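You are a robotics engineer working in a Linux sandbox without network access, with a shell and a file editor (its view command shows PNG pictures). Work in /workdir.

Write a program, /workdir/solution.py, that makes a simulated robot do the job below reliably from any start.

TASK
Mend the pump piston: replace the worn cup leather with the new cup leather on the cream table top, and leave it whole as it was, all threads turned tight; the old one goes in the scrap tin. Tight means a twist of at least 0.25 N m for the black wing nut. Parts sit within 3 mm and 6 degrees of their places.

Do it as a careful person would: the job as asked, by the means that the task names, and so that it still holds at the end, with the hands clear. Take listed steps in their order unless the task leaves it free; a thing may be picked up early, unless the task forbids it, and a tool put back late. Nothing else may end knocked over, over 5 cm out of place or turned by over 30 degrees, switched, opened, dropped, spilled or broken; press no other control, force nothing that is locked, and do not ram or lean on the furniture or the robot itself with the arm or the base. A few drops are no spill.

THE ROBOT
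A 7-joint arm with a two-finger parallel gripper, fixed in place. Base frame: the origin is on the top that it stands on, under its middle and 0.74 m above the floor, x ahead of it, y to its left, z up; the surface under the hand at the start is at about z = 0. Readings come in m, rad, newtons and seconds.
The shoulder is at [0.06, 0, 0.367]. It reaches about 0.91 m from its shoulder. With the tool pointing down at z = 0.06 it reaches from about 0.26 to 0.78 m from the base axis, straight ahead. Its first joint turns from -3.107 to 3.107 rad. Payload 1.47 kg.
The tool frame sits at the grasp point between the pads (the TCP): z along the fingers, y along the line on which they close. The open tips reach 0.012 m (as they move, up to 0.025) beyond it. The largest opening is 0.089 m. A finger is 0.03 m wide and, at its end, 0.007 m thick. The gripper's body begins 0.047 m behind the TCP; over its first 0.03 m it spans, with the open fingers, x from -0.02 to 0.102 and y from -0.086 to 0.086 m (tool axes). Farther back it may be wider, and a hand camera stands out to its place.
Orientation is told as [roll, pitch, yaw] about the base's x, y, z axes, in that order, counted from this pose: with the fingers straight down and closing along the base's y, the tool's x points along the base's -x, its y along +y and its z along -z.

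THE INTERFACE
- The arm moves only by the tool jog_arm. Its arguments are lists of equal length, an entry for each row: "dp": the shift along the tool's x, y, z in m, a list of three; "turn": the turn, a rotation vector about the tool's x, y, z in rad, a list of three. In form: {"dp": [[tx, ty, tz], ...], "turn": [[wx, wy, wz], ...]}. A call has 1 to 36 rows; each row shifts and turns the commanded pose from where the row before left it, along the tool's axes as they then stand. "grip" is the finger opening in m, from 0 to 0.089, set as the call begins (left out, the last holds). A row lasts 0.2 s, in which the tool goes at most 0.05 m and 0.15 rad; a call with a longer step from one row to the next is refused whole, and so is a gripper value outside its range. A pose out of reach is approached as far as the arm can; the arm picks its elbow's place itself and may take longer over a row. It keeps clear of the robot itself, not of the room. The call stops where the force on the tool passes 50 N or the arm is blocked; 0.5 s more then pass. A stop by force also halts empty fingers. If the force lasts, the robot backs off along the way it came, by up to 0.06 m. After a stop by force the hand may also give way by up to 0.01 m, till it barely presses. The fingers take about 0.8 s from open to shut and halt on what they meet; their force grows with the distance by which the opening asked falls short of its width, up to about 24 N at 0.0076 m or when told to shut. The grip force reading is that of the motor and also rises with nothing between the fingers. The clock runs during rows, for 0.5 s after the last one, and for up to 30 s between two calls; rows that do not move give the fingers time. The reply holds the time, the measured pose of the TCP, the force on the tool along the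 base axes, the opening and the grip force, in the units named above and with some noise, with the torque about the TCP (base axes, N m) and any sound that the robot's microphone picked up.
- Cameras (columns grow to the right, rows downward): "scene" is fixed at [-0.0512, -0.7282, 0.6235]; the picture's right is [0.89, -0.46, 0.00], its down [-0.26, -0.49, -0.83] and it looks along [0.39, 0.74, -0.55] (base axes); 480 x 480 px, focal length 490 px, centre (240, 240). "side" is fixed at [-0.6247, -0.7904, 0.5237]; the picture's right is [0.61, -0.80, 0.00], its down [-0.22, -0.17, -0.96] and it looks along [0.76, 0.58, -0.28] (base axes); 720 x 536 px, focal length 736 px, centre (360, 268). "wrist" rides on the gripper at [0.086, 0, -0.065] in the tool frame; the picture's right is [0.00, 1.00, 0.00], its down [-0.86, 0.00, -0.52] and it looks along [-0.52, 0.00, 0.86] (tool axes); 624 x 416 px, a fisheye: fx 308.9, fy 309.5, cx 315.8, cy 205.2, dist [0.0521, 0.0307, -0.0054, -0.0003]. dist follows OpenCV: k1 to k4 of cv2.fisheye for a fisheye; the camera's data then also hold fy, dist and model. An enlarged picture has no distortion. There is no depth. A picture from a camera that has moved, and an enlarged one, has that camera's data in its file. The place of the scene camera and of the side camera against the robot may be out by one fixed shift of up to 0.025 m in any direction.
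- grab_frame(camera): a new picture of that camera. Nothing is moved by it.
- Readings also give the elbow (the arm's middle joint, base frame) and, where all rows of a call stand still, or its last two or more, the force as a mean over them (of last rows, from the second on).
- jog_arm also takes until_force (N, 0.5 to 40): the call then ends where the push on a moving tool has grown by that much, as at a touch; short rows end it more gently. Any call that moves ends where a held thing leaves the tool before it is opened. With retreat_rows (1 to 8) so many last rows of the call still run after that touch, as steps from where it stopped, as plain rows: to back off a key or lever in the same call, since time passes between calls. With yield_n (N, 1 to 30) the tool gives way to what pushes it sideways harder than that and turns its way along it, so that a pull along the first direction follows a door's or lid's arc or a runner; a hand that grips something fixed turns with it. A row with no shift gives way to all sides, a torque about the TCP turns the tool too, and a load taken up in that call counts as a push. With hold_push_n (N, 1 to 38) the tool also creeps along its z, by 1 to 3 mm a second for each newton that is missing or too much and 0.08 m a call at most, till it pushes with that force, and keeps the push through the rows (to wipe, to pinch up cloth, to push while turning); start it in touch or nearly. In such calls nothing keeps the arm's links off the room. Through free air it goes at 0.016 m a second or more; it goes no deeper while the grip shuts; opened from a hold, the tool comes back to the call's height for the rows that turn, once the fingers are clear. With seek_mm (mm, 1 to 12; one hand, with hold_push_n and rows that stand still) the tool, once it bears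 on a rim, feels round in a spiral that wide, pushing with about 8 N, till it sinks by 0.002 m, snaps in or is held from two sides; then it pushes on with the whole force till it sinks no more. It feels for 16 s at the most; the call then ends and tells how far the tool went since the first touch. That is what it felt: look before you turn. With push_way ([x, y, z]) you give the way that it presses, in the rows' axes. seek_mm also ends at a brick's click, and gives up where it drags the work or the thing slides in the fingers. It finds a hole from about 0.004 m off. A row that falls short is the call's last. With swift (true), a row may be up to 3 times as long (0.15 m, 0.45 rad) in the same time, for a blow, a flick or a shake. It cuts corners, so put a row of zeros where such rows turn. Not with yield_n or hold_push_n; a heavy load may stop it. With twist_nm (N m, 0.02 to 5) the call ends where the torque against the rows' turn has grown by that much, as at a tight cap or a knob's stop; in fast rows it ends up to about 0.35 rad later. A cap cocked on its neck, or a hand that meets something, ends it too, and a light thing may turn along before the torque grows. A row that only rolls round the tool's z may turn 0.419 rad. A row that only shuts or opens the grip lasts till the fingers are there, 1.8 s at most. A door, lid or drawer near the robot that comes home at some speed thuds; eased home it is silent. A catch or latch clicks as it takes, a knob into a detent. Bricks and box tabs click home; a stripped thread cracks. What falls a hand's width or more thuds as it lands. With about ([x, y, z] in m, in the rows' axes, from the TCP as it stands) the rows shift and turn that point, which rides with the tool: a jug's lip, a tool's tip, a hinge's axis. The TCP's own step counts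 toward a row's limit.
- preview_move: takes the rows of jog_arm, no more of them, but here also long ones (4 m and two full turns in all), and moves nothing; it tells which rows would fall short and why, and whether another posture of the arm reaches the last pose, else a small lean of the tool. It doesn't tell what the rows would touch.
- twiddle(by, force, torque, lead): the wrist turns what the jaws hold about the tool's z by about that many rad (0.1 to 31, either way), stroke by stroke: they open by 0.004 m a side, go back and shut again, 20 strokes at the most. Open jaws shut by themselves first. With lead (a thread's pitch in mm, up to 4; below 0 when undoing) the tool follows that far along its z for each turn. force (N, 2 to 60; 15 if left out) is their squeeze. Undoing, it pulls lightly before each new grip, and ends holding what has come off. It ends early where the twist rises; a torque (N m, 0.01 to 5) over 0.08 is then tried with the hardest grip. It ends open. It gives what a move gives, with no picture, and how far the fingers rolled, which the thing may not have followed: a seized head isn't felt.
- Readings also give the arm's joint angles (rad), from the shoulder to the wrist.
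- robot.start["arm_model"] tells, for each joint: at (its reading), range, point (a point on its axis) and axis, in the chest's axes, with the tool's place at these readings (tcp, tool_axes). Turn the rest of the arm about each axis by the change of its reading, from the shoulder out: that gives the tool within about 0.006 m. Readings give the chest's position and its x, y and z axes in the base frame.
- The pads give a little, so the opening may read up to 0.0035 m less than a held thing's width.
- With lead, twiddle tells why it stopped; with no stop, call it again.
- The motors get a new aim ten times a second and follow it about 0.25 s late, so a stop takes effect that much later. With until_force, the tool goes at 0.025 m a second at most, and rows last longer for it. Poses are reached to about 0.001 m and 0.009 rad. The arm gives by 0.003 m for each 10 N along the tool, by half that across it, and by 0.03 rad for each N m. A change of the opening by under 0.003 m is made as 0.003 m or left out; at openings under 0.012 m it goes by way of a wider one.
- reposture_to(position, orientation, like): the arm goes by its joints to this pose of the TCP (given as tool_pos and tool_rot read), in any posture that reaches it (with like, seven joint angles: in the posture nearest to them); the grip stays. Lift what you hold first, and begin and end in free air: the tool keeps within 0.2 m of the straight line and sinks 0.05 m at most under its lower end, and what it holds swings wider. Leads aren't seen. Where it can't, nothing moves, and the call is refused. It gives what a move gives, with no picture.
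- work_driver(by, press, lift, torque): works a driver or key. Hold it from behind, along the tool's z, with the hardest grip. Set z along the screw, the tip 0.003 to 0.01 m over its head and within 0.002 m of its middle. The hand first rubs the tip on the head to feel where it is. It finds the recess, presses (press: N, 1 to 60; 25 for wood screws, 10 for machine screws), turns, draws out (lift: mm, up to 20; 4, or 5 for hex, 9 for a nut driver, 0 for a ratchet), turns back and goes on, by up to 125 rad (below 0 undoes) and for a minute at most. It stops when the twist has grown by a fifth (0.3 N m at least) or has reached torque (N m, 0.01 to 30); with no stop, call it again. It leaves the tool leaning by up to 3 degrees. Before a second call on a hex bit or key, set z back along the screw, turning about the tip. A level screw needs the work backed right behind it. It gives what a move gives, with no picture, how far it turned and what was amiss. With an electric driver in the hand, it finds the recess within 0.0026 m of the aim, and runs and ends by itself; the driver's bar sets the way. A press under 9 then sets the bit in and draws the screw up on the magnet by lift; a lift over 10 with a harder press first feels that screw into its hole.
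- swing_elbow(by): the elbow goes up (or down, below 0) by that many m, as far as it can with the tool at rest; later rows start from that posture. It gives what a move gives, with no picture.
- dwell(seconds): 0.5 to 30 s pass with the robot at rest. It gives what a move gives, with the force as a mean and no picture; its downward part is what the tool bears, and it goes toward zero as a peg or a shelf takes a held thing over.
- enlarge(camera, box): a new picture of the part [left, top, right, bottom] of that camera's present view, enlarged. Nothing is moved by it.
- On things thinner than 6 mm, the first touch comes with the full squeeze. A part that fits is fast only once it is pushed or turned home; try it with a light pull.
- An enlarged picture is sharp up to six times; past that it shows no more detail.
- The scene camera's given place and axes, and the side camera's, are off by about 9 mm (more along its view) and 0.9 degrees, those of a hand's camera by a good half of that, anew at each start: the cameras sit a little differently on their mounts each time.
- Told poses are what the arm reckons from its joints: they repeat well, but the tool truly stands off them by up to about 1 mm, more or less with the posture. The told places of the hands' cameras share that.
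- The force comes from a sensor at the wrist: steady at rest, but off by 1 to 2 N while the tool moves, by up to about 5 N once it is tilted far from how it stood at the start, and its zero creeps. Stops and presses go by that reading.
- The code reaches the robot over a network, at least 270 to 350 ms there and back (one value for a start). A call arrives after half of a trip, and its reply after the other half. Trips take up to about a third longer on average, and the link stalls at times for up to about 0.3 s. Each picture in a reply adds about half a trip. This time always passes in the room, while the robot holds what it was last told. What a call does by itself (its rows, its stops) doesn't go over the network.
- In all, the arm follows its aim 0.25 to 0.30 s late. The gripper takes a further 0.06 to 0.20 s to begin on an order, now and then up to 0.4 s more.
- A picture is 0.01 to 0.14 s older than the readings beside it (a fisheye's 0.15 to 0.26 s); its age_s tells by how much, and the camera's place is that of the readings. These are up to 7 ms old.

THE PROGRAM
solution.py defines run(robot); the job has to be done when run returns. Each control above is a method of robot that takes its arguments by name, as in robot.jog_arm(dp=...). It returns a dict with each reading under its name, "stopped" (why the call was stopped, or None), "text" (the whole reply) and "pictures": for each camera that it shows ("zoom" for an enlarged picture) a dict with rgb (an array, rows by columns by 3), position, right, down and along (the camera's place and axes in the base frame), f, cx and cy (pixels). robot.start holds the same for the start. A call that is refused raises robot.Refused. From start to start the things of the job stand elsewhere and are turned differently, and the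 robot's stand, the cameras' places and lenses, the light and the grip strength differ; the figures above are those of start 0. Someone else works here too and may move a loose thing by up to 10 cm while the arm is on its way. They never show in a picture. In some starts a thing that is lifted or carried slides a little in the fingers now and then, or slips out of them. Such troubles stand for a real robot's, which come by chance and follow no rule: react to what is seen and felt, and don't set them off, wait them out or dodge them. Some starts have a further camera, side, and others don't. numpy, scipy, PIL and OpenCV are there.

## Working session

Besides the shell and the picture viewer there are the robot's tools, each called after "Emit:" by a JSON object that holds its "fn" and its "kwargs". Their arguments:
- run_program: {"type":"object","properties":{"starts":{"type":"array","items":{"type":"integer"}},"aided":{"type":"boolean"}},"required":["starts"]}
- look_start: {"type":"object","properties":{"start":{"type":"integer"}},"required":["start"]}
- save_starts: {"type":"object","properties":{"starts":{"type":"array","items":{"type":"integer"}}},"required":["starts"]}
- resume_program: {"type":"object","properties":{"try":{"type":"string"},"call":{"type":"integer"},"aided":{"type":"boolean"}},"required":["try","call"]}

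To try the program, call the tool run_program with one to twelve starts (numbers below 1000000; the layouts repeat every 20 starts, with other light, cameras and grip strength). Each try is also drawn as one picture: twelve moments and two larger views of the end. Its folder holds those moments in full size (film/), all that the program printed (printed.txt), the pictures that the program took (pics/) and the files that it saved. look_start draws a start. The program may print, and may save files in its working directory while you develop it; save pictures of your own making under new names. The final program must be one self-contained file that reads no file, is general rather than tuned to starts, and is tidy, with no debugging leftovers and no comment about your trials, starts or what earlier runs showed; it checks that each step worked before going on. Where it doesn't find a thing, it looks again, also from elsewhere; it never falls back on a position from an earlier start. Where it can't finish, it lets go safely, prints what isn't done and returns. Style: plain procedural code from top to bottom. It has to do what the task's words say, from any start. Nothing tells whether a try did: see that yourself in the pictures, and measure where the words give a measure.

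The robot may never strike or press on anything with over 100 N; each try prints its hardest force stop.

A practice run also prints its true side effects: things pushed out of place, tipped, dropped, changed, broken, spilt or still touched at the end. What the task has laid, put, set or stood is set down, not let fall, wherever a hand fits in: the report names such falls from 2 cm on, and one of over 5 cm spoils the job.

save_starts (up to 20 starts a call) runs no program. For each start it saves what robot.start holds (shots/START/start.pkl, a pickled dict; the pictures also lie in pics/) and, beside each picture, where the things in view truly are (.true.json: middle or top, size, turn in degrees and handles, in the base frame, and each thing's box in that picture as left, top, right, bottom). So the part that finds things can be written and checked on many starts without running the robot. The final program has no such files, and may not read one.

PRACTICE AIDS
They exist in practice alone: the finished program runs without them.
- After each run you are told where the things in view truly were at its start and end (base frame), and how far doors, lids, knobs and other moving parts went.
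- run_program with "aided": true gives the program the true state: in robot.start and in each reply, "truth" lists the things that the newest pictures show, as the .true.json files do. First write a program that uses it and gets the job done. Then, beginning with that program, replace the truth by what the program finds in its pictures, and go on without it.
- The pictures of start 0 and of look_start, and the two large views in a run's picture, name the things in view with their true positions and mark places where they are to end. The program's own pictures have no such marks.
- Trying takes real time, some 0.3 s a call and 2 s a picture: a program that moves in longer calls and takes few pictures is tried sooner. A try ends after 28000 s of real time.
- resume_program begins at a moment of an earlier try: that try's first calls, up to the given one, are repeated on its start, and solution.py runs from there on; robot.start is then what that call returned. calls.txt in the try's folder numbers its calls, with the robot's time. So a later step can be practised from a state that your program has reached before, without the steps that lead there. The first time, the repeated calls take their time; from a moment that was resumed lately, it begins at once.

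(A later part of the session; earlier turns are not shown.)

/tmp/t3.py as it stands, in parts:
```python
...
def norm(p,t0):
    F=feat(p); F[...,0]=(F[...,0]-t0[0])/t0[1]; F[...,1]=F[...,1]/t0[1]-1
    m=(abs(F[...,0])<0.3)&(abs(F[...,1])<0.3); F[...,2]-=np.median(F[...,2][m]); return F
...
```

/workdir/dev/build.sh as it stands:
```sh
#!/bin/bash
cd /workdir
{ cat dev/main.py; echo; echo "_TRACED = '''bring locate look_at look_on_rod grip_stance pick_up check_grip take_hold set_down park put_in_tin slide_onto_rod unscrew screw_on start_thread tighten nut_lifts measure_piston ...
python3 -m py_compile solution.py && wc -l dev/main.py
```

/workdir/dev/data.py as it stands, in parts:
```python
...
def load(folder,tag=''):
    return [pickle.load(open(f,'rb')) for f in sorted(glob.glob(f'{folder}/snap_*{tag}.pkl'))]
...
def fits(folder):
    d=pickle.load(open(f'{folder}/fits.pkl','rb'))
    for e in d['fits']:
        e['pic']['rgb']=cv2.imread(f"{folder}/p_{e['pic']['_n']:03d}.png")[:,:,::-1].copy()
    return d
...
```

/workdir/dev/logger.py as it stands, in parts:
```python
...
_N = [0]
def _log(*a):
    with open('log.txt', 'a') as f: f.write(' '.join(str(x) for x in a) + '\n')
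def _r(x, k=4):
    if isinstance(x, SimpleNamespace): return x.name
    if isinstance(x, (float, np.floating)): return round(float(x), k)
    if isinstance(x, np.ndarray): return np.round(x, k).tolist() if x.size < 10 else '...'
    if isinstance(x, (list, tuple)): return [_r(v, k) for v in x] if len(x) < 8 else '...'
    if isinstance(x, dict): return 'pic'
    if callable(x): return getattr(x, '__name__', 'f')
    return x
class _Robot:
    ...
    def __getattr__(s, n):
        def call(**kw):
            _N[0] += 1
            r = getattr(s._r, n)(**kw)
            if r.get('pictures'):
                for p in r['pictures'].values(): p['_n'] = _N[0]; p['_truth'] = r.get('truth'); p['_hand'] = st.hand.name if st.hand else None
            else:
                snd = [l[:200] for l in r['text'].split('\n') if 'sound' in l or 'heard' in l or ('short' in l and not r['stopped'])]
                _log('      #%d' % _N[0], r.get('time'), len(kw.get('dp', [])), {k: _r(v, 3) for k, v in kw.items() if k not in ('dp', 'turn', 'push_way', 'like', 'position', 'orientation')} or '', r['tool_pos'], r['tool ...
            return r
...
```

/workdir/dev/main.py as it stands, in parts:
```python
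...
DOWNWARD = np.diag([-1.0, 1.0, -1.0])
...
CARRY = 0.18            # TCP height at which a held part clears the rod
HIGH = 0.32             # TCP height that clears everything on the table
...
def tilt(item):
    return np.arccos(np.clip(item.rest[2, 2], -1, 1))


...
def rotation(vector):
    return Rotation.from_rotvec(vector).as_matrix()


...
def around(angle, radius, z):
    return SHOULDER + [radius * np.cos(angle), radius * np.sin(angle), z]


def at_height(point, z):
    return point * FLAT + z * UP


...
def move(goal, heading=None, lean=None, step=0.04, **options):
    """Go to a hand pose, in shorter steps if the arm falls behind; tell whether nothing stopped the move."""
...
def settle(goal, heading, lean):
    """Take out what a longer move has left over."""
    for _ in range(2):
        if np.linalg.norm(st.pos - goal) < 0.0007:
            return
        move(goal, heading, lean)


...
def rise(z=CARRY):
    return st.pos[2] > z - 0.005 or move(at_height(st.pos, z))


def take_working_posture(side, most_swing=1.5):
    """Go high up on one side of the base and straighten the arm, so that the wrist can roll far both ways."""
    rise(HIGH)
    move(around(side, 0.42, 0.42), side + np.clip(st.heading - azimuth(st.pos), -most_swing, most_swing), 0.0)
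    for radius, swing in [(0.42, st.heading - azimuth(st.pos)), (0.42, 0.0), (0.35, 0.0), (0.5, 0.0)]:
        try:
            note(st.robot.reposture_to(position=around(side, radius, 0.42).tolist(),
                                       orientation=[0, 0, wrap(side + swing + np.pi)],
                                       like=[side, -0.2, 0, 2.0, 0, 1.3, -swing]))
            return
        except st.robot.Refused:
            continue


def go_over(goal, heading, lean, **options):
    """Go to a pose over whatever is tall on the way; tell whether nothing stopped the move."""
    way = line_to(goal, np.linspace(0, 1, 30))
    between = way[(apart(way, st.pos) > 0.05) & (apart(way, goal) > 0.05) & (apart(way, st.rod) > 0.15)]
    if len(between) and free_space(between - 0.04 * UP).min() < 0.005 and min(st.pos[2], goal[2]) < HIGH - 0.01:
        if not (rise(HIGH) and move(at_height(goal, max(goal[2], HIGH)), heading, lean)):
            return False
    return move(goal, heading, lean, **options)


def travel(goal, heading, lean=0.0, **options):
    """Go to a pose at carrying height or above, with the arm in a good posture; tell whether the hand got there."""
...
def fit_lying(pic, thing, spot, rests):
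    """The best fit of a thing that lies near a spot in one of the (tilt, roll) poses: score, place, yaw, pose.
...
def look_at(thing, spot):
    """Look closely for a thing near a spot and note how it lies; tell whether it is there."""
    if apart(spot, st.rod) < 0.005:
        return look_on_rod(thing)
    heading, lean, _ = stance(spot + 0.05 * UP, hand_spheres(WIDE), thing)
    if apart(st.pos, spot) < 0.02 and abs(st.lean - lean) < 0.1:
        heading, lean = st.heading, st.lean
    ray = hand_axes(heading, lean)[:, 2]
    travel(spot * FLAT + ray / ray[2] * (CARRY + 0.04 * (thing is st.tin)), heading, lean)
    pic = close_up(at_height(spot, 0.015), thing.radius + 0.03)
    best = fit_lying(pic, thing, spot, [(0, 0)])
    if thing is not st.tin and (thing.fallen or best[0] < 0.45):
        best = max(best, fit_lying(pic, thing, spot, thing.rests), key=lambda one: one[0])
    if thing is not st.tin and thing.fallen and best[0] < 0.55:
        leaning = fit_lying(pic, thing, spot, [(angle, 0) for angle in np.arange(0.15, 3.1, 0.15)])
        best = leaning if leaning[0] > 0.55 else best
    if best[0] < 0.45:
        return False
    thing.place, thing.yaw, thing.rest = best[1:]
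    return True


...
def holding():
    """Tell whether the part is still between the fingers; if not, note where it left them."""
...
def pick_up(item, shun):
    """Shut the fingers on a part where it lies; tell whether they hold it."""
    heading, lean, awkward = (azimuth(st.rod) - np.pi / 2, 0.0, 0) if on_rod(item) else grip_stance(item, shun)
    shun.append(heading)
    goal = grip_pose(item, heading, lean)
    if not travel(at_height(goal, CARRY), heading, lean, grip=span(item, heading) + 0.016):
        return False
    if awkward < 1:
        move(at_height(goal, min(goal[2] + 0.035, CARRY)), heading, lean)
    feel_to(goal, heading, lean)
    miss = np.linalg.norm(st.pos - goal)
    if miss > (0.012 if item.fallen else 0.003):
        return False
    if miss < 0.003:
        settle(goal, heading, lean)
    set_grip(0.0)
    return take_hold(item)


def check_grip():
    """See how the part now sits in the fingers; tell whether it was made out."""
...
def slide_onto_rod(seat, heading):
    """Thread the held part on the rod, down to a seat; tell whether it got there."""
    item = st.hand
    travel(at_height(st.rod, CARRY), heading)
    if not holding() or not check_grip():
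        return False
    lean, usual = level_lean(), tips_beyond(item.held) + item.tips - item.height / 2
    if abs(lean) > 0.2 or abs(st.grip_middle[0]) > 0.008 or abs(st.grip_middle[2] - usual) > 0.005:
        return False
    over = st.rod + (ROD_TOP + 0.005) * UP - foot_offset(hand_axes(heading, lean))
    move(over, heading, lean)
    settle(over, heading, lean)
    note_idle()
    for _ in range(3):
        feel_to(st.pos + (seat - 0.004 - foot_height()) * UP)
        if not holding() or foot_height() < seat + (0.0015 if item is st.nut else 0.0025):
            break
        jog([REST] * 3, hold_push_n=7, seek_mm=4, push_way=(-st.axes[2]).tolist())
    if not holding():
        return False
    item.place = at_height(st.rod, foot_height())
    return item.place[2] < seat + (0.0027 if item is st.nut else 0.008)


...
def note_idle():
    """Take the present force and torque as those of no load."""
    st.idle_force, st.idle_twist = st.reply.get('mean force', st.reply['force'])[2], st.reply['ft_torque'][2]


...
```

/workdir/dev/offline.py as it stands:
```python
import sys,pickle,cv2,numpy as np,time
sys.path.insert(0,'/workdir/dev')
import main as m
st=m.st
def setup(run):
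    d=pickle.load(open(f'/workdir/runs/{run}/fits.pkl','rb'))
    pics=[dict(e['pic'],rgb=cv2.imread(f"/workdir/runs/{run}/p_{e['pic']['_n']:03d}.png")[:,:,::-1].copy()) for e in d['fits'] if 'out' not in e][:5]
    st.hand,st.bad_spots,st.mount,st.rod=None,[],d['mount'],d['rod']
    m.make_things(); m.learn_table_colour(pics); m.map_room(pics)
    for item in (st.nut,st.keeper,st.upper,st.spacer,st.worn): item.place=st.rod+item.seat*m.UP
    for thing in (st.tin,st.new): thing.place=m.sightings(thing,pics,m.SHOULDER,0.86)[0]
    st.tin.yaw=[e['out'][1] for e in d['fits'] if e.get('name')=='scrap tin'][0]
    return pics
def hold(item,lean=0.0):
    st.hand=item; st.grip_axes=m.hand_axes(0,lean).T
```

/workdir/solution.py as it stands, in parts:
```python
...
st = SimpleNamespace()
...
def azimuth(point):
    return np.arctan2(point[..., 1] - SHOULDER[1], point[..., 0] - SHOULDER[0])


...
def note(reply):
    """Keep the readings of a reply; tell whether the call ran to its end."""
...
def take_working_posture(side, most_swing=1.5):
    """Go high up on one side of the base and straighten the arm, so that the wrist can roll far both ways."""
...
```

```bash
cd /workdir && sed -n 170,200p runs/029_start265/calls.txt | cut -c1-400; python3 -c "
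import cv2,numpy as np
a=[cv2.resize(cv2.imread(f'runs/029_start265/p_{n}.png'),(640,640)) for n in (227,242)]
cv2.imwrite('/tmp/a.png',np.hstack(a))"
```

```text
170 352.1 s jog_arm
171 352.4 s enlarge
172 353.9 s jog_arm
173 356.3 s jog_arm
174 359.0 s jog_arm
175 360.2 s jog_arm
176 361.5 s jog_arm
177 363.8 s jog_arm
178 366.1 s jog_arm
179 368.0 s jog_arm
180 370.3 s jog_arm
181 373.9 s jog_arm
182 374.9 s jog_arm
183 376.0 s jog_arm
184 377.1 s jog_arm
185 378.2 s jog_arm
186 379.3 s jog_arm
187 380.4 s jog_arm
188 381.5 s jog_arm
189 382.8 s jog_arm
190 385.1 s jog_arm
191 386.2 s jog_arm
192 387.3 s jog_arm
193 387.6 s enlarge
194 389.0 s jog_arm
195 390.0 s jog_arm
196 391.1 s jog_arm
197 392.2 s jog_arm
198 393.3 s jog_arm
199 394.4 s jog_arm
200 395.5 s jog_arm
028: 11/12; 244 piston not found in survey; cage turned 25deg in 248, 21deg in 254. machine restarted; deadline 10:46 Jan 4
```

View /tmp/a.png

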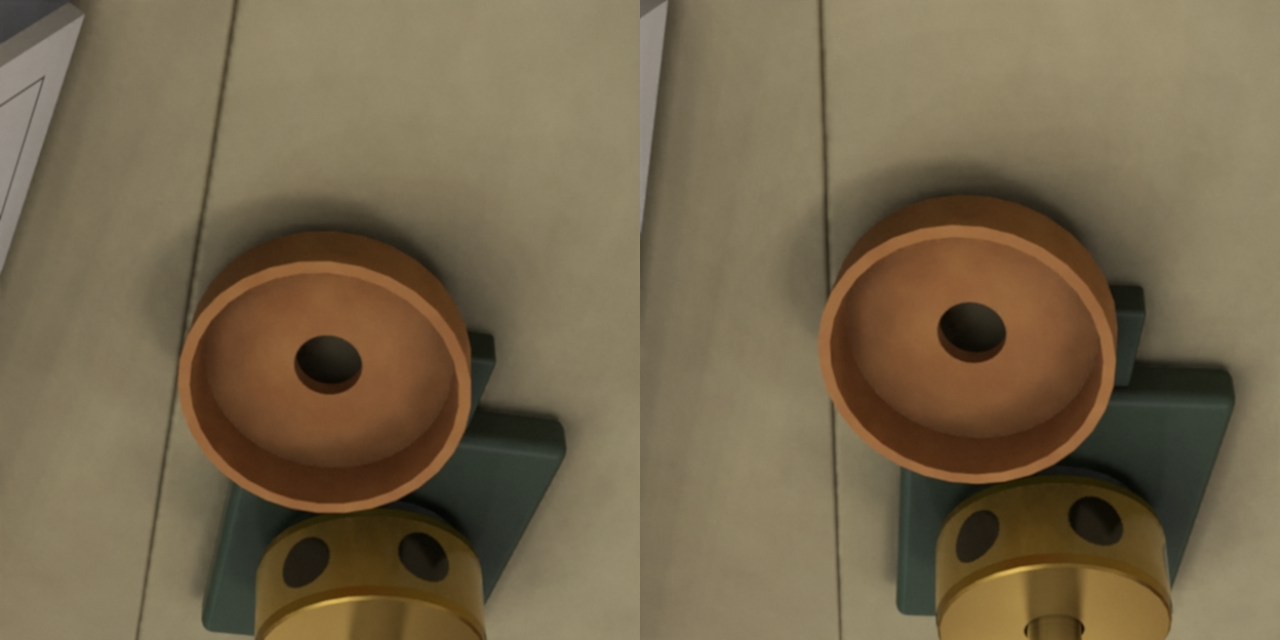

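```bash
cd /workdir
python3 - <<'EOF'
import re
p='dev/logger.py'; s=open(p).read()
s=s.replace("            r = getattr(s._r, n)(**kw)\n","""            try: r = getattr(s._r, n)(**kw)
            except s._r.Refused as e:
                _N[0] -= 1; _log('      REFUSED', n, {k: _r(v, 2) for k, v in kw.items()}, str(e)[:400]); raise
""")
open(p,'w').write(s)
import glob
tot=0
for f in sorted(glob.glob('runs/0[12]*_start*/log.txt')):
    if f[5:8]<'016': continue
    last=None; flips=0; was=False; gaps=[]
    for l in open(f):
        m=re.search(r'#(\d+) ',l)
        if not m: continue
        n=int(m.group(1))
        q=re.search(r' q \[(.*?)\]',l)
        if q:
            q=[float(x) for x in q.group(1).split(',')]
            w=abs(q[4])>2.2 or q[5]<-0.5
            if w and not was: flips+=1
            was=w
            if last is not None and n-last>2: gaps.append((last,n))
        last=n
    tot+=1
    if flips or gaps: print(f,flips,gaps)
print(tot)
EOF
cat dev/build_resume.sh
```

```text
runs/016_start110/log.txt 1 []
runs/017_start74/log.txt 1 []
runs/018_start109/log.txt 1 []
runs/020_start77/log.txt 1 []
runs/021_start133/log.txt 10 []
runs/021_start134/log.txt 1 [(245, 250), (261, 266), (277, 282)]
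runs/021_start136/log.txt 3 []
runs/021_start137/log.txt 8 []
runs/021_start139/log.txt 6 []
runs/021_start140/log.txt 9 []
runs/021_start141/log.txt 1 []
runs/021_start142/log.txt 9 []
runs/022_start160/log.txt 1 [(203, 208), (210, 215)]
runs/022_start165/log.txt 0 [(99, 104)]
runs/022_start174/log.txt 1 []
runs/022_start178/log.txt 1 []
runs/025_start203/log.txt 0 [(106, 110)]
runs/027_start233/log.txt 1 []
runs/028_start246/log.txt 0 [(102, 106)]
runs/028_start250/log.txt 0 [(102, 106)]
runs/028_start251/log.txt 3 []
runs/028_start253/log.txt 1 []
runs/029_start261/log.txt 1 []
runs/029_start262/log.txt 0 [(245, 250), (252, 256)]
runs/029_start265/log.txt 1 [(180, 185), (193, 198)]
runs/029_start275/log.txt 1 []
runs/029_start276/log.txt 3 []
56
#!/bin/bash
cd /workdir; bash dev/build.sh; cat dev/harness2.py >> solution.py; python3 -m py_compile solution.py
```

```bash
cd /workdir && for a in "021_start134 243 251" "022_start160 200 217" "022_start165 97 106" "025_start203 104 111" "028_start246 100 107" "029_start262 242 258"; do echo "== $a"; python3 dev/brief.py $a all | cut -c1-170 | grep '#'; done
dev/build.sh; cat >> solution.py <<'EOF'

def _run(robot):
    st.robot, st.hand, st.mount, st.bad_spots = robot, None, np.zeros(6), []
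    note(robot.start)
    _log(robot.start['text'][:600])
    take_working_posture(azimuth(st.pos))
EOF
```

```text
== 021_start134 243 251
#243 9  [-0.2757 0.1047 0.179] [0.0 -0.005 -0.279] F [0.2 0.0 -0.7] w 0.0888 q [-3.1 -0.1 -0.4 2.7 -0.1 0.6 0.0]  out of reach approached as far as the arm can: row 1 (ro
#244 16  [-0.2757 0.1047 0.179] [0.0 -0.005 -0.279] F [0.1 0.4 -0.8] w 0.0888 q [-3.1 -0.1 -0.4 2.7 -0.1 0.6 0.0]  out of reach approached as far as the arm can: row 1 (r
#245 8  [-0.341 0.1254 0.4205] [-0.002 0.002 -0.279] F [0.2 0.3 -0.5] w 0.0888 q [-2.6 -0.3 -0.7 2.0 -0.2 1.4 0.1]
#250 17  [-0.331 0.1497 0.4084] [-0.002 0.0 -0.344] F [0.0 0.2 -0.6] w 0.0888 q [-3.0 -0.2 -0.5 2.0 -0.1 1.3 0.1]  out of reach approached as far as the arm can: row 1 (r
#251 31  [-0.3311 0.1496 0.4085] [0.0 0.002 -0.344] F [0.2 0.3 -0.6] w 0.0888 q [-3.0 -0.2 -0.5 2.0 -0.1 1.3 0.1]  out of reach approached as far as the arm can: row 1 (r
== 022_start160 200 217
#200 2 {grip: 0.0} [0.2222 -0.1723 0.0305] [0.004 0.0 2.023] F [0.13 -0.15 1.71] w 0.0501 q [-1.0 0.4 0.5 2.9 1.1 -0.2 -0.5]
#201 5  [0.2222 -0.1725 0.1799] [0.002 -0.002 2.023] F [-0.1 -0.6 -0.5] w 0.0501 q [-2.3 0.5 1.8 2.6 2.4 -0.8 -1.9]
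#202 5  [0.2222 -0.1714 0.3198] [0.002 0.0 2.023] F [-0.1 -0.3 -0.6] w 0.0501 q [-2.5 0.7 2.2 2.4 2.6 -1.3 -2.0]
#203 7  [0.3469 -0.3066 0.4195] [-0.002 0.002 2.023] F [-0.2 -0.4 -0.6] w 0.0501 q [-1.6 0.7 1.5 1.4 2.4 -1.6 -2.2]
#208 11  [0.34 -0.2487 0.1811] [0.005 0.0 0.839] F [0.1 -0.3 -0.3] w 0.0501 q [-1.5 0.6 1.0 2.0 2.5 -0.9 -1.0]
#209 5  [0.3401 -0.2488 0.3199] [0.0 -0.002 0.841] F [0.1 -0.6 -0.4] w 0.0501 q [-1.7 0.4 1.2 1.8 2.7 -1.2 -1.2]
#210 4  [0.3729 -0.2792 0.42] [-0.005 -0.003 0.915] F [0.2 -0.6 -0.5] w 0.0501 q [-1.5 0.6 1.2 1.4 2.6 -1.5 -1.2]
#215 8  [0.3394 -0.2493 0.1796] [0.0 -0.002 0.841] F [0.0 -0.2 -0.3] w 0.0501 q [-1.5 0.6 1.0 2.0 2.5 -0.9 -1.0]
FIT #216 [0.3395, -0.2497, 0.1576] tilt 0.00 ang -0.008 score 0.81 (cup leather, [0.34, -0.25, 0.157], -52.0, 0)
#217 2  [0.3408 -0.2493 0.1462] [-0.002 0.009 0.841] F [0.4 -0.2 -0.3] w 0.0501 q [-1.4 0.6 0.9 2.1 2.4 -0.8 -0.9]
== 022_start165 97 106
#97 12  [0.1946 0.3014 0.18] [-0.003 -0.002 -1.992] F [-0.5 0.3 -0.6] w 0.0212 q [-1.0 0.4 2.1 2.7 -0.5 0.7 0.4]
#98 5  [0.1951 0.3009 0.32] [0.002 -0.003 -1.99] F [-0.5 0.4 -0.5] w 0.0212 q [-1.1 0.7 2.4 2.5 -0.5 1.2 0.4]
#99 5  [0.231 0.3837 0.4203] [0.002 -0.003 -1.99] F [-0.7 0.3 -0.5] w 0.0212 q [-0.9 0.4 2.2 2.0 -0.3 1.4 0.3]
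#104 8  [0.1942 0.3015 0.179] [-0.003 -0.004 -1.99] F [-0.6 0.3 -0.6] w 0.0212 q [-1.0 0.4 2.1 2.7 -0.5 0.7 0.4]
#105 4  [0.1945 0.3008 0.0726] [-0.003 -0.004 -1.991] F [-0.6 0.3 -0.5] w 0.0212 q [-1.1 -0.3 2.4 2.7 0.8 0.3 -0.6]
#106 13 {uf4} [0.1941 0.3011 0.028] [-0.004 -0.004 -1.994] F [-0.3 0.4 -0.3] w 0.0212 q [-1.3 -0.5 2.7 2.6 1.1 0.2 -0.9] STOP row 11: touch
== 025_start203 104 111
#104 2  [0.3895 -0.1012 0.1806] [-0.002 0.003 -1.862] F [0.2 0.0 -1.4] w 0.0213 q [-2.1 0.7 1.7 2.6 -0.9 0.9 -0.9]
#105 5  [0.389 -0.1001 0.3194] [-0.002 0.002 -1.862] F [0.6 -0.2 -1.7] w 0.0213 q [-2.3 0.8 2.2 2.4 -0.7 1.3 -1.0]
#106 5  [0.4622 -0.1233 0.4203] [0.004 0.004 -1.934] F [0.6 -0.2 -1.5] w 0.0213 q [-2.0 0.6 2.1 2.0 -0.5 1.5 -1.1]
#110 0  [0.538 -0.1464 0.4198] [0.004 -0.002 2.845] F [0.8 -0.3 -1.3] w 0.0213 q [-0.3 0.1 0.0 1.7 -0.0 1.4 0.0]
#111 11  [0.3164 -0.2381 0.1795] [-0.007 0.007 2.393] F [0.4 -0.6 -1.1] w 0.0213 q [-0.6 -0.1 -0.2 2.7 -0.0 0.6 0.0]
== 028_start246 100 107
#100 2  [0.3909 -0.1502 0.1808] [0.002 0.0 -1.995] F [-0.1 -0.6 -0.6] w 0.0212 q [-2.3 0.3 1.8 2.6 -0.5 0.7 -1.2]
#101 5  [0.3901 -0.1508 0.32] [-0.001 0.0 -1.997] F [-0.2 -0.2 -0.6] w 0.0212 q [-2.5 0.6 2.2 2.4 -0.5 1.2 -1.1]
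#102 4  [0.4431 -0.1739 0.4199] [0.0 0.005 -2.073] F [-0.2 -0.2 -0.6] w 0.0212 q [-2.4 0.4 2.1 2.0 -0.4 1.4 -1.2]
#106 0  [0.5149 -0.2066 0.4204] [0.002 0.001 2.719] F [0.1 -0.2 -0.5] w 0.0212 q [-0.5 0.1 0.0 1.7 -0.0 1.4 -0.0]
#107 11  [0.2905 -0.2615 0.1793] [-0.002 0.002 2.292] F [-0.1 -0.2 -0.3] w 0.0212 q [-0.7 -0.1 -0.2 2.7 -0.0 0.6 0.0]
== 029_start262 242 258
#242 2 {grip: 0.0} [0.2639 -0.2325 0.0367] [-0.002 0.0 2.443] F [0.09 0.06 0.43] w 0.0464 q [1.6 -0.4 -2.7 2.7 -1.1 0.2 0.7]
#243 5  [0.2646 -0.2323 0.1804] [0.005 -0.004 2.443] F [0.2 0.2 -2.4] w 0.0464 q [1.4 0.4 -2.2 2.8 0.5 0.7 -0.5]
#244 5  [0.2638 -0.2323 0.3199] [-0.003 -0.004 2.441] F [0.1 0.1 -2.4] w 0.0464 q [1.5 0.7 -2.5 2.5 0.4 1.2 -0.6]
#245 5  [0.3379 -0.3152 0.4207] [0.002 0.004 2.442] F [0.0 0.5 -2.2] w 0.0464 q [1.3 0.3 -2.3 2.0 0.2 1.4 -0.4]
#250 18  [0.1338 -0.276 0.1793] [0.002 -0.004 0.26] F [0.0 0.0 -2.2] w 0.0464 q [0.9 0.6 -2.1 2.8 0.8 0.8 1.0]
#251 5  [0.1341 -0.2753 0.3196] [0.002 -0.004 0.26] F [-0.1 0.2 -2.4] w 0.0464 q [1.0 0.9 -2.4 2.6 0.5 1.3 1.0]
#252 6  [0.1693 -0.4051 0.4208] [-0.005 0.002 0.333] F [0.0 0.3 -2.4] w 0.0464 q [0.7 0.4 -2.2 2.0 0.3 1.4 1.2]
#256 0  [0.1895 -0.4834 0.4203] [0.002 0.002 1.831] F [0.0 0.2 -2.3] w 0.0464 q [-1.2 0.1 -0.1 1.7 0.0 1.4 -0.0]
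#257 14  [0.1336 -0.2753 0.1799] [0.002 -0.002 0.269] F [-0.1 0.2 -2.3] w 0.0464 q [-1.4 -0.4 0.1 2.9 0.1 0.6 1.5]
FIT #258 [0.1334, -0.2749, 0.1549] tilt 0.00 ang 0.004 score 0.82
1115 dev/main.py
```

Emit:
{"fn": "resume_program", "kwargs": {"try": "029_start265", "call": 179}}

```text
start 265: the program ran to its end; ended at 372 s after 5 calls; force stops 0; side effects: gal leather new is still touched; picture: runs/030_start265/film.png
truly, at the start (base frame, m): valve cage middle [0.34, 0.35, 0.028], turned -90.0 degrees; cup leather middle [0.245, 0.155, 0.008], turned -36.0 degrees; brass spacer middle [0.34, 0.35, 0.057], turned -90.0 degrees; cup leather middle [0.34, 0.35, 0.077], turned -90.0 degrees; iron keeper middle [0.34, 0.35, 0.086], turned -90.0 degrees; black wing nut middle [0.34, 0.35, 0.108], turned -90.0 degrees; worn cup leather middle [0.34, 0.35, 0.048], turned -90.0 degrees; scrap tin top [0.332, 0.659, 0.004], turned -92.0 degrees; pump barrel middle [0.64, -0.05, 0.13], turned -90.0 degrees; tallow pot middle [0.34, -0.08, 0.031], turned -90.0 degrees; pump piston leaflet middle [0.552, 0.405, 0.133], turned -102.0 degrees
truly, at the end (base frame, m): valve cage middle [0.34, 0.35, 0.028], turned -90.0 degrees; cup leather middle [0.383, 0.271, 0.396], turned -37.0 degrees; brass spacer middle [0.11, 0.406, 0.013], turned 32.0 degrees; cup leather middle [0.381, 0.136, 0.008], turned -47.0 degrees; iron keeper middle [0.244, 0.474, 0.012], turned 18.0 degrees; black wing nut middle [0.196, 0.3, 0.01], turned -136.0 degrees; worn cup leather middle [0.332, 0.659, 0.012], turned -28.0 degrees; scrap tin top [0.331, 0.659, 0.004], turned -92.0 degrees; pump piston leaflet middle [0.552, 0.405, 0.133], turned -102.0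 degrees
t 370.3
```

```bash
cd /workdir && cat runs/030_start265/log.txt; python3 - <<'EOF'
import pickle,glob
d=pickle.load(open(glob.glob('shots/*/start.pkl')[0],'rb'))
import pprint; pprint.pprint(d['arm_model'])
EOF
```

```text
time: 368.0
tool_pos: [0.2444, 0.1556, 0.3202]
tool_rot: [-0.002, 0.0, -2.443]
force: [-0.5, -0.4, -0.3]
ft_torque: [0.06, -0.06, 0.0]
gripper_width: 0.0496
grasp_force: 25.5
joint angles: [2.48, 0.595, -2.194, 2.363, -2.632, -1.204, 2.44]
elbow: [-0.023, 0.1189, 0.627]
joints allow a turn about the tool's z of: [0.0, -5.934]
chest position: [0.0, 0.0, 0.367]
chest axes: [[1.0, 0.0, 0.0], [0.0, 1.0, 0.0], [0.0, 0.0, 1.0]]
      #1 370.3 7  [0.3819, 0.2715, 0.419] [0.003, 0.002, -2.45] F [-0.4, -0.4, -0.3] M 0.01 w 0.0496 q [1.5, 0.7, -1.4, 1.4, -2.5, -1.6, 2.6] 
      REFUSED reposture_to {'position': [0.38, 0.27, 0.42], 'orientation': [0, 0, -2.45], 'like': [0.7, -0.2, 0, 2.0, 0, 1.3, 0.01]} it found no way there; nothing moved
      REFUSED reposture_to {'position': [0.38, 0.27, 0.42], 'orientation': [0, 0, -2.44], 'like': [0.7, -0.2, 0, 2.0, 0, 1.3, -0.0]} it found no way there; nothing moved
      REFUSED reposture_to {'position': [0.33, 0.23, 0.42], 'orientation': [0, 0, -2.44], 'like': [0.7, -0.2, 0, 2.0, 0, 1.3, -0.0]} it found no way there; nothing moved
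      REFUSED reposture_to {'position': [0.44, 0.32, 0.42], 'orientation': [0, 0, -2.44], 'like': [0.7, -0.2, 0, 2.0, 0, 1.3, -0.0]} it found no way there; nothing moved
{'at': [1.47829, 1.08176, -1.96227, 2.20505, 0.95539, 1.56347, 2.31692],
 'axis': [[0.0, 0.0, 1.0],
          [-0.9957, 0.0923, 0.0],
          [0.0815, 0.879, 0.4698],
          [0.42, 0.3972, -0.816],
          [0.6798, -0.7334, -0.0071],
          [0.7334, 0.6798, 0.001],
          [0.0009, 0.0005, -1.0]],
 'point': [[0.06, 0.0, 0.0],
           [0.06, 0.0, 0.0],
           [0.0839, 0.2575, 0.1377],
           [0.1313, 0.2437, 0.1554],
           [0.4108, 0.0353, 0.1978],
           [0.4108, 0.0353, 0.1978],
           [0.4625, -0.0204, 0.1008]],
 'range': [[-3.05433, 3.05433],
           [-2.02458, 2.05949],
           [-3.05433, 3.05433],
           [-0.05236, 3.15905],
           [-3.05433, 3.05433],
           [-1.65806, 3.10669],
           [-3.05433, 3.05433]],
 'slides': [False, False, False, False, False, False, False],
 'tcp': [0.4626, -0.0203, -0.049],
 'tool_axes': [[-1.0, -0.0014, -0.0009],
               [-0.0014, 1.0, 0.0005],
               [0.0009, 0.0005, -1.0]]}
```

```bash
cd /workdir && python3 - <<'EOF'
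p='dev/main.py'; s=open(p).read()
old=s[s.index("def take_working_posture"):s.index("def go_over(")]
new='''def go_to_joints(joints):
    """Take the arm to the given joint angles; tell whether it found a way."""
    model = st.arm_model
    tcp, axes = np.array(model['tcp']), np.array(model['tool_axes']).T
    for k in reversed(range(7)):
        turn = rotation((joints[k] - model['at'][k]) * np.array(model['axis'][k]))
        tcp, axes = turn @ (tcp - model['point'][k]) + model['point'][k], turn @ axes
    try:
        return note(st.robot.reposture_to(position=(tcp + st.reply['chest position']).tolist(),
                                          orientation=Rotation.from_matrix(axes @ DOWNWARD).as_euler('xyz').tolist(),
                                          like=[float(angle) for angle in joints]))
    except st.robot.Refused:
        return False


def take_working_posture(side, most_swing=1.5):
    """Go high up on one side of the base and straighten the arm, so that the wrist can roll far both ways.
    Where there is no direct way, the joints that have turned over turn back with shoulder and wrist unbent."""
    swing = np.clip(st.heading - azimuth(st.pos), -most_swing, most_swing)
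    rise(HIGH)
    move(around(side, 0.42, 0.42), side + swing, 0.0)
    working = [side, -0.2, 0, 2.0, 0, np.pi - 1.8, -swing]
    if not go_to_joints(working):
        base, _, upper_arm, _, forearm, _, hand = st.reply['joint angles']
        rest = (side - base - upper_arm) / 2
        go_to_joints(np.clip([base + rest, 0, upper_arm + rest, 2.0, forearm, 0, hand], -3, 3))
        go_to_joints([side, 0, 0, 2.0, 0, 0, -swing])
        go_to_joints(working)


'''
s=s.replace(old,new)
s=s.replace("""    st.robot, st.hand, st.mount, st.bad_spots = robot, None, np.zeros(6), []
    note(robot.start)
""","""    st.robot, st.arm_model = robot, robot.start['arm_model']
    st.hand, st.mount, st.bad_spots = None, np.zeros(6), []
    note(robot.start)
""")
s=s.replace("""    travel(at_height(st.rod, CARRY), heading)
    if not holding() or not check_grip():
        return False
""","""    if not (travel(at_height(st.rod, CARRY), heading) and holding() and check_grip()):
        return False
""")
s=s.replace("""    settle(over, heading, lean)
    note_idle()
    for _ in range(3):
""","""    settle(over, heading, lean)
    if np.linalg.norm(st.pos - over) > 0.004:
        return False
    note_idle()
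    for _ in range(3):
""")
s=s.replace("""    if thing is not st.tin and thing.fallen and best[0] < 0.55:
        leaning = fit_lying(pic, thing, spot, [(angle, 0) for angle in np.arange(0.15, 3.1, 0.15)])
        best = leaning if leaning[0] > 0.55 else best
""","""        if best[0] < 0.55:
            leaning = fit_lying(pic, thing, spot, [(angle, 0) for angle in np.arange(0.15, 3.1, 0.15)])
            best = leaning if leaning[0] > 0.55 else best
""")
s=s.replace("if miss > (0.012 if item.fallen else 0.003):","if miss > (0.012 if item.fallen or tilt(item) > 0.1 else 0.003):")
open(p,'w').write(s)
EOF
cat > /tmp/t_fk.py <<'EOF'
import sys,pickle,glob,time,cv2; sys.path.insert(0,'/workdir/dev')
import numpy as np
from offline import *
from scipy.spatial.transform import Rotation
class R:
    Refused=KeyError
    def reposture_to(s,**k): print({a:np.round(b,3).tolist() for a,b in k.items()}); raise KeyError
st.robot=R(); st.reply={'chest position':[0,0,0.367]}
for f in sorted(glob.glob('/workdir/shots/*/start.pkl'))[:3]:
    d=pickle.load(open(f,'rb')); st.arm_model=d['arm_model']; print(d['tool_rot'],d['arm_model']['tool_axes'])
    m.go_to_joints([2.48, 0.595, -2.194, 2.363, -2.632, -1.204, 2.44])
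print([pickle.load(open(f,'rb'))['tool_rot'] for f in sorted(glob.glob('/workdir/shots/*/start.pkl'))])
for q in ([0,-0.2,0,2,0,np.pi-1.8,0],[0,0,0,2,0,0,0],[0,0,0,2,3,0,-3],[0,0,0,2.2,0,0,0],[0,0,0,2.2,3,0,-3]): m.go_to_joints(q)
setup('029_start265')
d=pickle.load(open('/workdir/runs/029_start265/fits.pkl','rb'))
for n in (227,242):
    e=[e for e in d['fits'] if e['pic']['_n']==n][0]
    pic=dict(e['pic'],rgb=cv2.imread(f'/workdir/runs/029_start265/p_{n}.png')[:,:,::-1].copy())
    t=time.time(); b=m.fit_lying(pic,st.new,e['guess'],[(a,0) for a in np.arange(0.15,3.1,0.15)]); print(b[:3],np.arccos(b[3][2,2]),time.time()-t)
EOF
python3 /tmp/t_fk.py
```

```text
[0.002, -0.002, 0.002] [[-1.0, -0.0005, -0.0015], [-0.0005, 1.0, 0.002], [0.0015, 0.002, -1.0]]
{'position': [0.244, 0.156, 0.32], 'orientation': [-0.001, -0.001, -2.444], 'like': [2.48, 0.595, -2.194, 2.363, -2.632, -1.204, 2.44]}
[0.0, 0.0, 0.002] [[-1.0, -0.0013, 0.0002], [-0.0013, 1.0, -0.0007], [-0.0002, -0.0007, -1.0]]
{'position': [0.244, 0.156, 0.32], 'orientation': [-0.001, -0.001, -2.444], 'like': [2.48, 0.595, -2.194, 2.363, -2.632, -1.204, 2.44]}
[0.0, -0.002, 0.0] [[-1.0, 0.0006, -0.0012], [0.0006, 1.0, 0.0], [0.0012, 0.0, -1.0]]
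{'position': [0.244, 0.156, 0.32], 'orientation': [-0.001, -0.001, -2.444], 'like': [2.48, 0.595, -2.194, 2.363, -2.632, -1.204, 2.44]}
[[0.002, -0.002, 0.002], [0.0, 0.0, 0.002], [0.0, -0.002, 0.0], [0.0, 0.0, 0.002], [0.0, 0.0, 0.0], [0.0, 0.0, 0.0], [0.002, 0.0, -0.004], [0.0, 0.002, -0.002], [0.0, 0.002, 0.002], [0.0, 0.0, 0.0], [0.0, 0.0, 0.0], [0.0, 0.0, 0.002], [0.0, 0.0, 0.0], [0.0, -0.002, 0.002], [0.0, 0.0, 0.001], [0.0, 0.0, 0.0], [0.0, 0.0, 0.0], [-0.002, 0.002, 0.002], [0.002, 0.0, 0.0], [-0.002, -0.002, 0.002]]
{'position': [0.48, 0.0, 0.415], 'orientation': [-0.0, 0.0, -3.142], 'like': [0.0, -0.2, 0.0, 2.0, 0.0, 1.342, 0.0]}
{'position': [0.712, 0.0, 0.554], 'orientation': [-0.0, 1.142, 3.142], 'like': [0.0, 0.0, 0.0, 2.0, 0.0, 0.0, 0.0]}
{'position': [0.649, -0.011, 0.417], 'orientation': [-0.001, 1.142, 3.141], 'like': [0.0, 0.0, 0.0, 2.0, 3.0, 0.0, -3.0]}
{'position': [0.679, 0.0, 0.437], 'orientation': [-0.0, 0.942, 3.142], 'like': [0.0, 0.0, 0.0, 2.2, 0.0, 0.0, 0.0]}
{'position': [0.59, -0.011, 0.315], 'orientation': [-0.0, 0.942, 3.141], 'like': [0.0, 0.0, 0.0, 2.2, 3.0, 0.0, -3.0]}
(np.float64(0.9209786653518677), array([0.36273941, 0.28571457, 0.        ]), np.float64(0.43338719122194685)) 0.3000000000000005 2.4953184127807617
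(np.float64(0.9143202304840088), array([0.36227923, 0.28585248, 0.        ]), np.float64(0.43090429110943956)) 0.3000000000000005 2.4839537143707275
```

```bash
cd /workdir && dev/build.sh; python3 - >> solution.py <<'EOF'
import pickle,glob
d=pickle.load(open(sorted(glob.glob('shots/*/start.pkl'))[0],'rb'))
print(f'''
def _run(robot):
    st.robot, st.hand, st.mount, st.bad_spots = robot, None, np.zeros(6), []
    _log('model' , robot.start.get('arm_model'))
    st.arm_model = {d['arm_model']!r}
    note(robot.start)
    take_working_posture(azimuth(st.pos))
''')
EOF
```

```text
1133 dev/main.py
```

Emit:
{"fn": "resume_program", "kwargs": {"try": "029_start265", "call": 179}}

```text
start 265: the program ran to its end; ended at 380 s after 5 calls; force stops 0; side effects: gal leather new is still touched; picture: runs/031_start265/film.png
truly, at the start (base frame, m): valve cage middle [0.34, 0.35, 0.028], turned -90.0 degrees; cup leather middle [0.245, 0.155, 0.008], turned -36.0 degrees; brass spacer middle [0.34, 0.35, 0.057], turned -90.0 degrees; cup leather middle [0.34, 0.35, 0.077], turned -90.0 degrees; iron keeper middle [0.34, 0.35, 0.086], turned -90.0 degrees; black wing nut middle [0.34, 0.35, 0.108], turned -90.0 degrees; worn cup leather middle [0.34, 0.35, 0.048], turned -90.0 degrees; scrap tin top [0.332, 0.659, 0.004], turned -92.0 degrees; pump barrel middle [0.64, -0.05, 0.13], turned -90.0 degrees; tallow pot middle [0.34, -0.08, 0.031], turned -90.0 degrees; pump piston leaflet middle [0.552, 0.405, 0.133], turned -102.0 degrees
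truly, at the end (base frame, m): valve cage middle [0.34, 0.35, 0.028], turned -90.0 degrees; cup leather middle [0.382, 0.271, 0.392], turned -36.0 degrees; brass spacer middle [0.11, 0.406, 0.013], turned 32.0 degrees; cup leather middle [0.381, 0.136, 0.008], turned -47.0 degrees; iron keeper middle [0.244, 0.474, 0.012], turned 18.0 degrees; black wing nut middle [0.196, 0.3, 0.01], turned -136.0 degrees; worn cup leather middle [0.332, 0.659, 0.012], turned -28.0 degrees; scrap tin top [0.331, 0.659, 0.004], turned -92.0 degrees; pump piston leaflet middle [0.552, 0.405, 0.133], turned -102.0 degrees
t 380.3
```

Emit:
{"fn": "resume_program", "kwargs": {"try": "029_start262", "call": 244}}

```text
start 262: the program ran to its end; ended at 524 s after 5 calls; force stops 0; side effects: gal keeper is still touched; picture: runs/032_start262/film.png
truly, at the start (base frame, m): valve cage middle [0.134, -0.276, 0.028], turned -135.0 degrees; cup leather middle [0.229, -0.119, 0.008], turned 87.0 degrees; brass spacer middle [0.134, -0.276, 0.057], turned -135.0 degrees; cup leather middle [0.134, -0.276, 0.077], turned -135.0 degrees; iron keeper middle [0.134, -0.276, 0.086], turned -135.0 degrees; black wing nut middle [0.134, -0.276, 0.108], turned -135.0 degrees; worn cup leather middle [0.134, -0.276, 0.048], turned -135.0 degrees; scrap tin top [0.328, 0.055, 0.004], turned -131.0 degrees; pump piston leaflet middle [0.309, -0.44, 0.133], turned -134.0 degrees
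truly, at the end (base frame, m): valve cage middle [0.134, -0.276, 0.028], turned -135.0 degrees; cup leather middle [0.134, -0.276, 0.048], turned -41.0 degrees; brass spacer middle [0.134, -0.277, 0.057], turned -129.0 degrees; cup leather middle [0.134, -0.276, 0.078], turned -132.0 degrees; iron keeper middle [0.505, -0.507, 0.544], turned 15.0 degrees; black wing nut middle [0.013, -0.367, 0.01], turned -120.0 degrees; worn cup leather middle [0.329, 0.055, 0.012], turned 20.0 degrees; scrap tin top [0.327, 0.055, 0.004], turned -131.0 degrees
t 523.5
```

```bash
cd /workdir && cat runs/031*/log.txt runs/032*/log.txt
```

```text
model {'at': [1.5975, -0.5044, -1.16797, 2.2993, -0.51976, 1.113, -2.41449], 'range': [[-3.05433, 3.05433], [-2.02458, 2.05949], [-3.05433, 3.05433], [-0.05236, 3.15905], [-3.05433, 3.05433], [-1.65806, 3.10669], [-3.05433, 3.05433]], 'point': [[0.06, 0.0, 0.0], [0.06, 0.0, 0.0], [0.0638, -0.1415, 0.2566], [0.1116, -0.1222, 0.2665], [0.3891, 0.0729, 0.1757], [0.3891, 0.0729, 0.1757], [0.446, 0.1233, 0.0787]], 'axis': [[0.0, 0.0, 1.0], [-0.9996, -0.0266, 0.0], [0.0129, -0.4831, 0.8755], [-0.4133, 0.7947, 0.4446], [0.6708, 0.5959, -0.4415], [-0.6645, 0.7473, -0.0012], [0.0011, -0.0006, -1.0]], 'slides': [False, False, False, False, False, False, False], 'tcp': [0.4461, 0.1232, -0.0711], 'tool_axes': [[-1.0, 0.0002, -0.0011], [0.0002, 1.0, -0.0006], [0.0011, -0.0006, -1.0]]}
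      #1 370.3 7  [0.3819, 0.2715, 0.419] [0.003, 0.002, -2.45] F [-0.4, -0.4, -0.3] M 0.01 w 0.0496 q [1.5, 0.7, -1.4, 1.4, -2.5, -1.6, 2.6] 
      REFUSED reposture_to {'position': [0.38, 0.27, 0.42], 'orientation': [-0.0, -0.0, -2.44], 'like': [0.7, -0.2, 0.0, 2.0, 0.0, 1.34, 0.0]} it found no way there; nothing moved
      #2 373.7 0  [0.4849, 0.4196, 0.4303] [-0.251, 1.129, -2.721] F [-0.6, -0.4, -0.1] M 0.01 w 0.0496 q [1.6, -0.0, -0.9, 2.0, -2.5, 0.0, 2.6] 
      #3 377.7 0  [0.5586, 0.4212, 0.5538] [-0.014, 1.141, -2.456] F [-0.6, -0.3, -0.1] M -0.01 w 0.0496 q [1.6, 0.0, -0.8, 2.0, 0.0, 0.0, 0.0] 
      #4 380.3 0  [0.3809, 0.2707, 0.4151] [0.003, 0.0, -2.44] F [-0.3, 0.2, 0.0] M 0.01 w 0.0496 q [0.7, -0.2, -0.0, 2.0, -0.0, 1.3, 0.0] 
model {'at': [-1.16029, -0.33126, 0.06999, 2.32635, 0.02496, 1.14406, 2.03767], 'range': [[-3.05433, 3.05433], [-2.02458, 2.05949], [-3.05433, 3.05433], [-0.05236, 3.15905], [-3.05433, 3.05433], [-1.65806, 3.10669], [-3.05433, 3.05433]], 'point': [[0.06, 0.0, 0.0], [0.06, 0.0, 0.0], [0.022, 0.0874, 0.2771], [0.0451, 0.0434, 0.2941], [0.2015, -0.263, 0.2235], [0.2015, -0.263, 0.2235], [0.2357, -0.331, 0.1267]], 'axis': [[0.0, 0.0, 1.0], [0.9169, 0.399, 0.0], [-0.1298, 0.2982, 0.9456], [0.8883, 0.4587, -0.0227], [0.4096, -0.8138, -0.4122], [0.8932, 0.4496, 0.0], [0.0008, -0.0016, -1.0]], 'slides': [False, False, False, False, False, False, False], 'tcp': [0.2359, -0.3312, -0.0231], 'tool_axes': [[-1.0, 0.0004, -0.0008], [0.0004, 1.0, -0.0016], [0.0008, -0.0016, -1.0]]}
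      #1 516.5 5  [0.337, -0.3162, 0.4199] [0.0, 0.002, 2.44] F [0.0, 0.2, -2.2] M 0.01 w 0.0464 q [1.3, 0.3, -2.3, 2.0, 0.2, 1.4, -0.4] 
      REFUSED reposture_to {'position': [0.34, -0.32, 0.42], 'orientation': [-0.0, -0.0, 2.44], 'like': [-0.85, -0.2, 0.0, 2.0, 0.0, 1.34, -0.15]} it found no way there; nothing moved
      #2 519.3 0  [0.4757, -0.5018, 0.5527] [0.248, 1.126, 2.566] F [-0.8, 0.6, -1.2] M 0.02 w 0.0464 q [1.2, 0.0, -2.1, 2.0, 0.3, 0.0, -0.4] 
      #3 523.5 0  [0.4905, -0.4902, 0.5538] [0.311, 1.12, 2.641] F [-0.4, 0.8, -1.2] M -0.02 w 0.0464 q [1.2, -0.0, -2.1, 2.0, 0.0, -0.0, -0.2] 
      REFUSED reposture_to {'position': [0.34, -0.32, 0.42], 'orientation': [-0.0, -0.0, 2.44], 'like': [-0.85, -0.2, 0.0, 2.0, 0.0, 1.34, -0.15]} it found no way there; nothing moved
```

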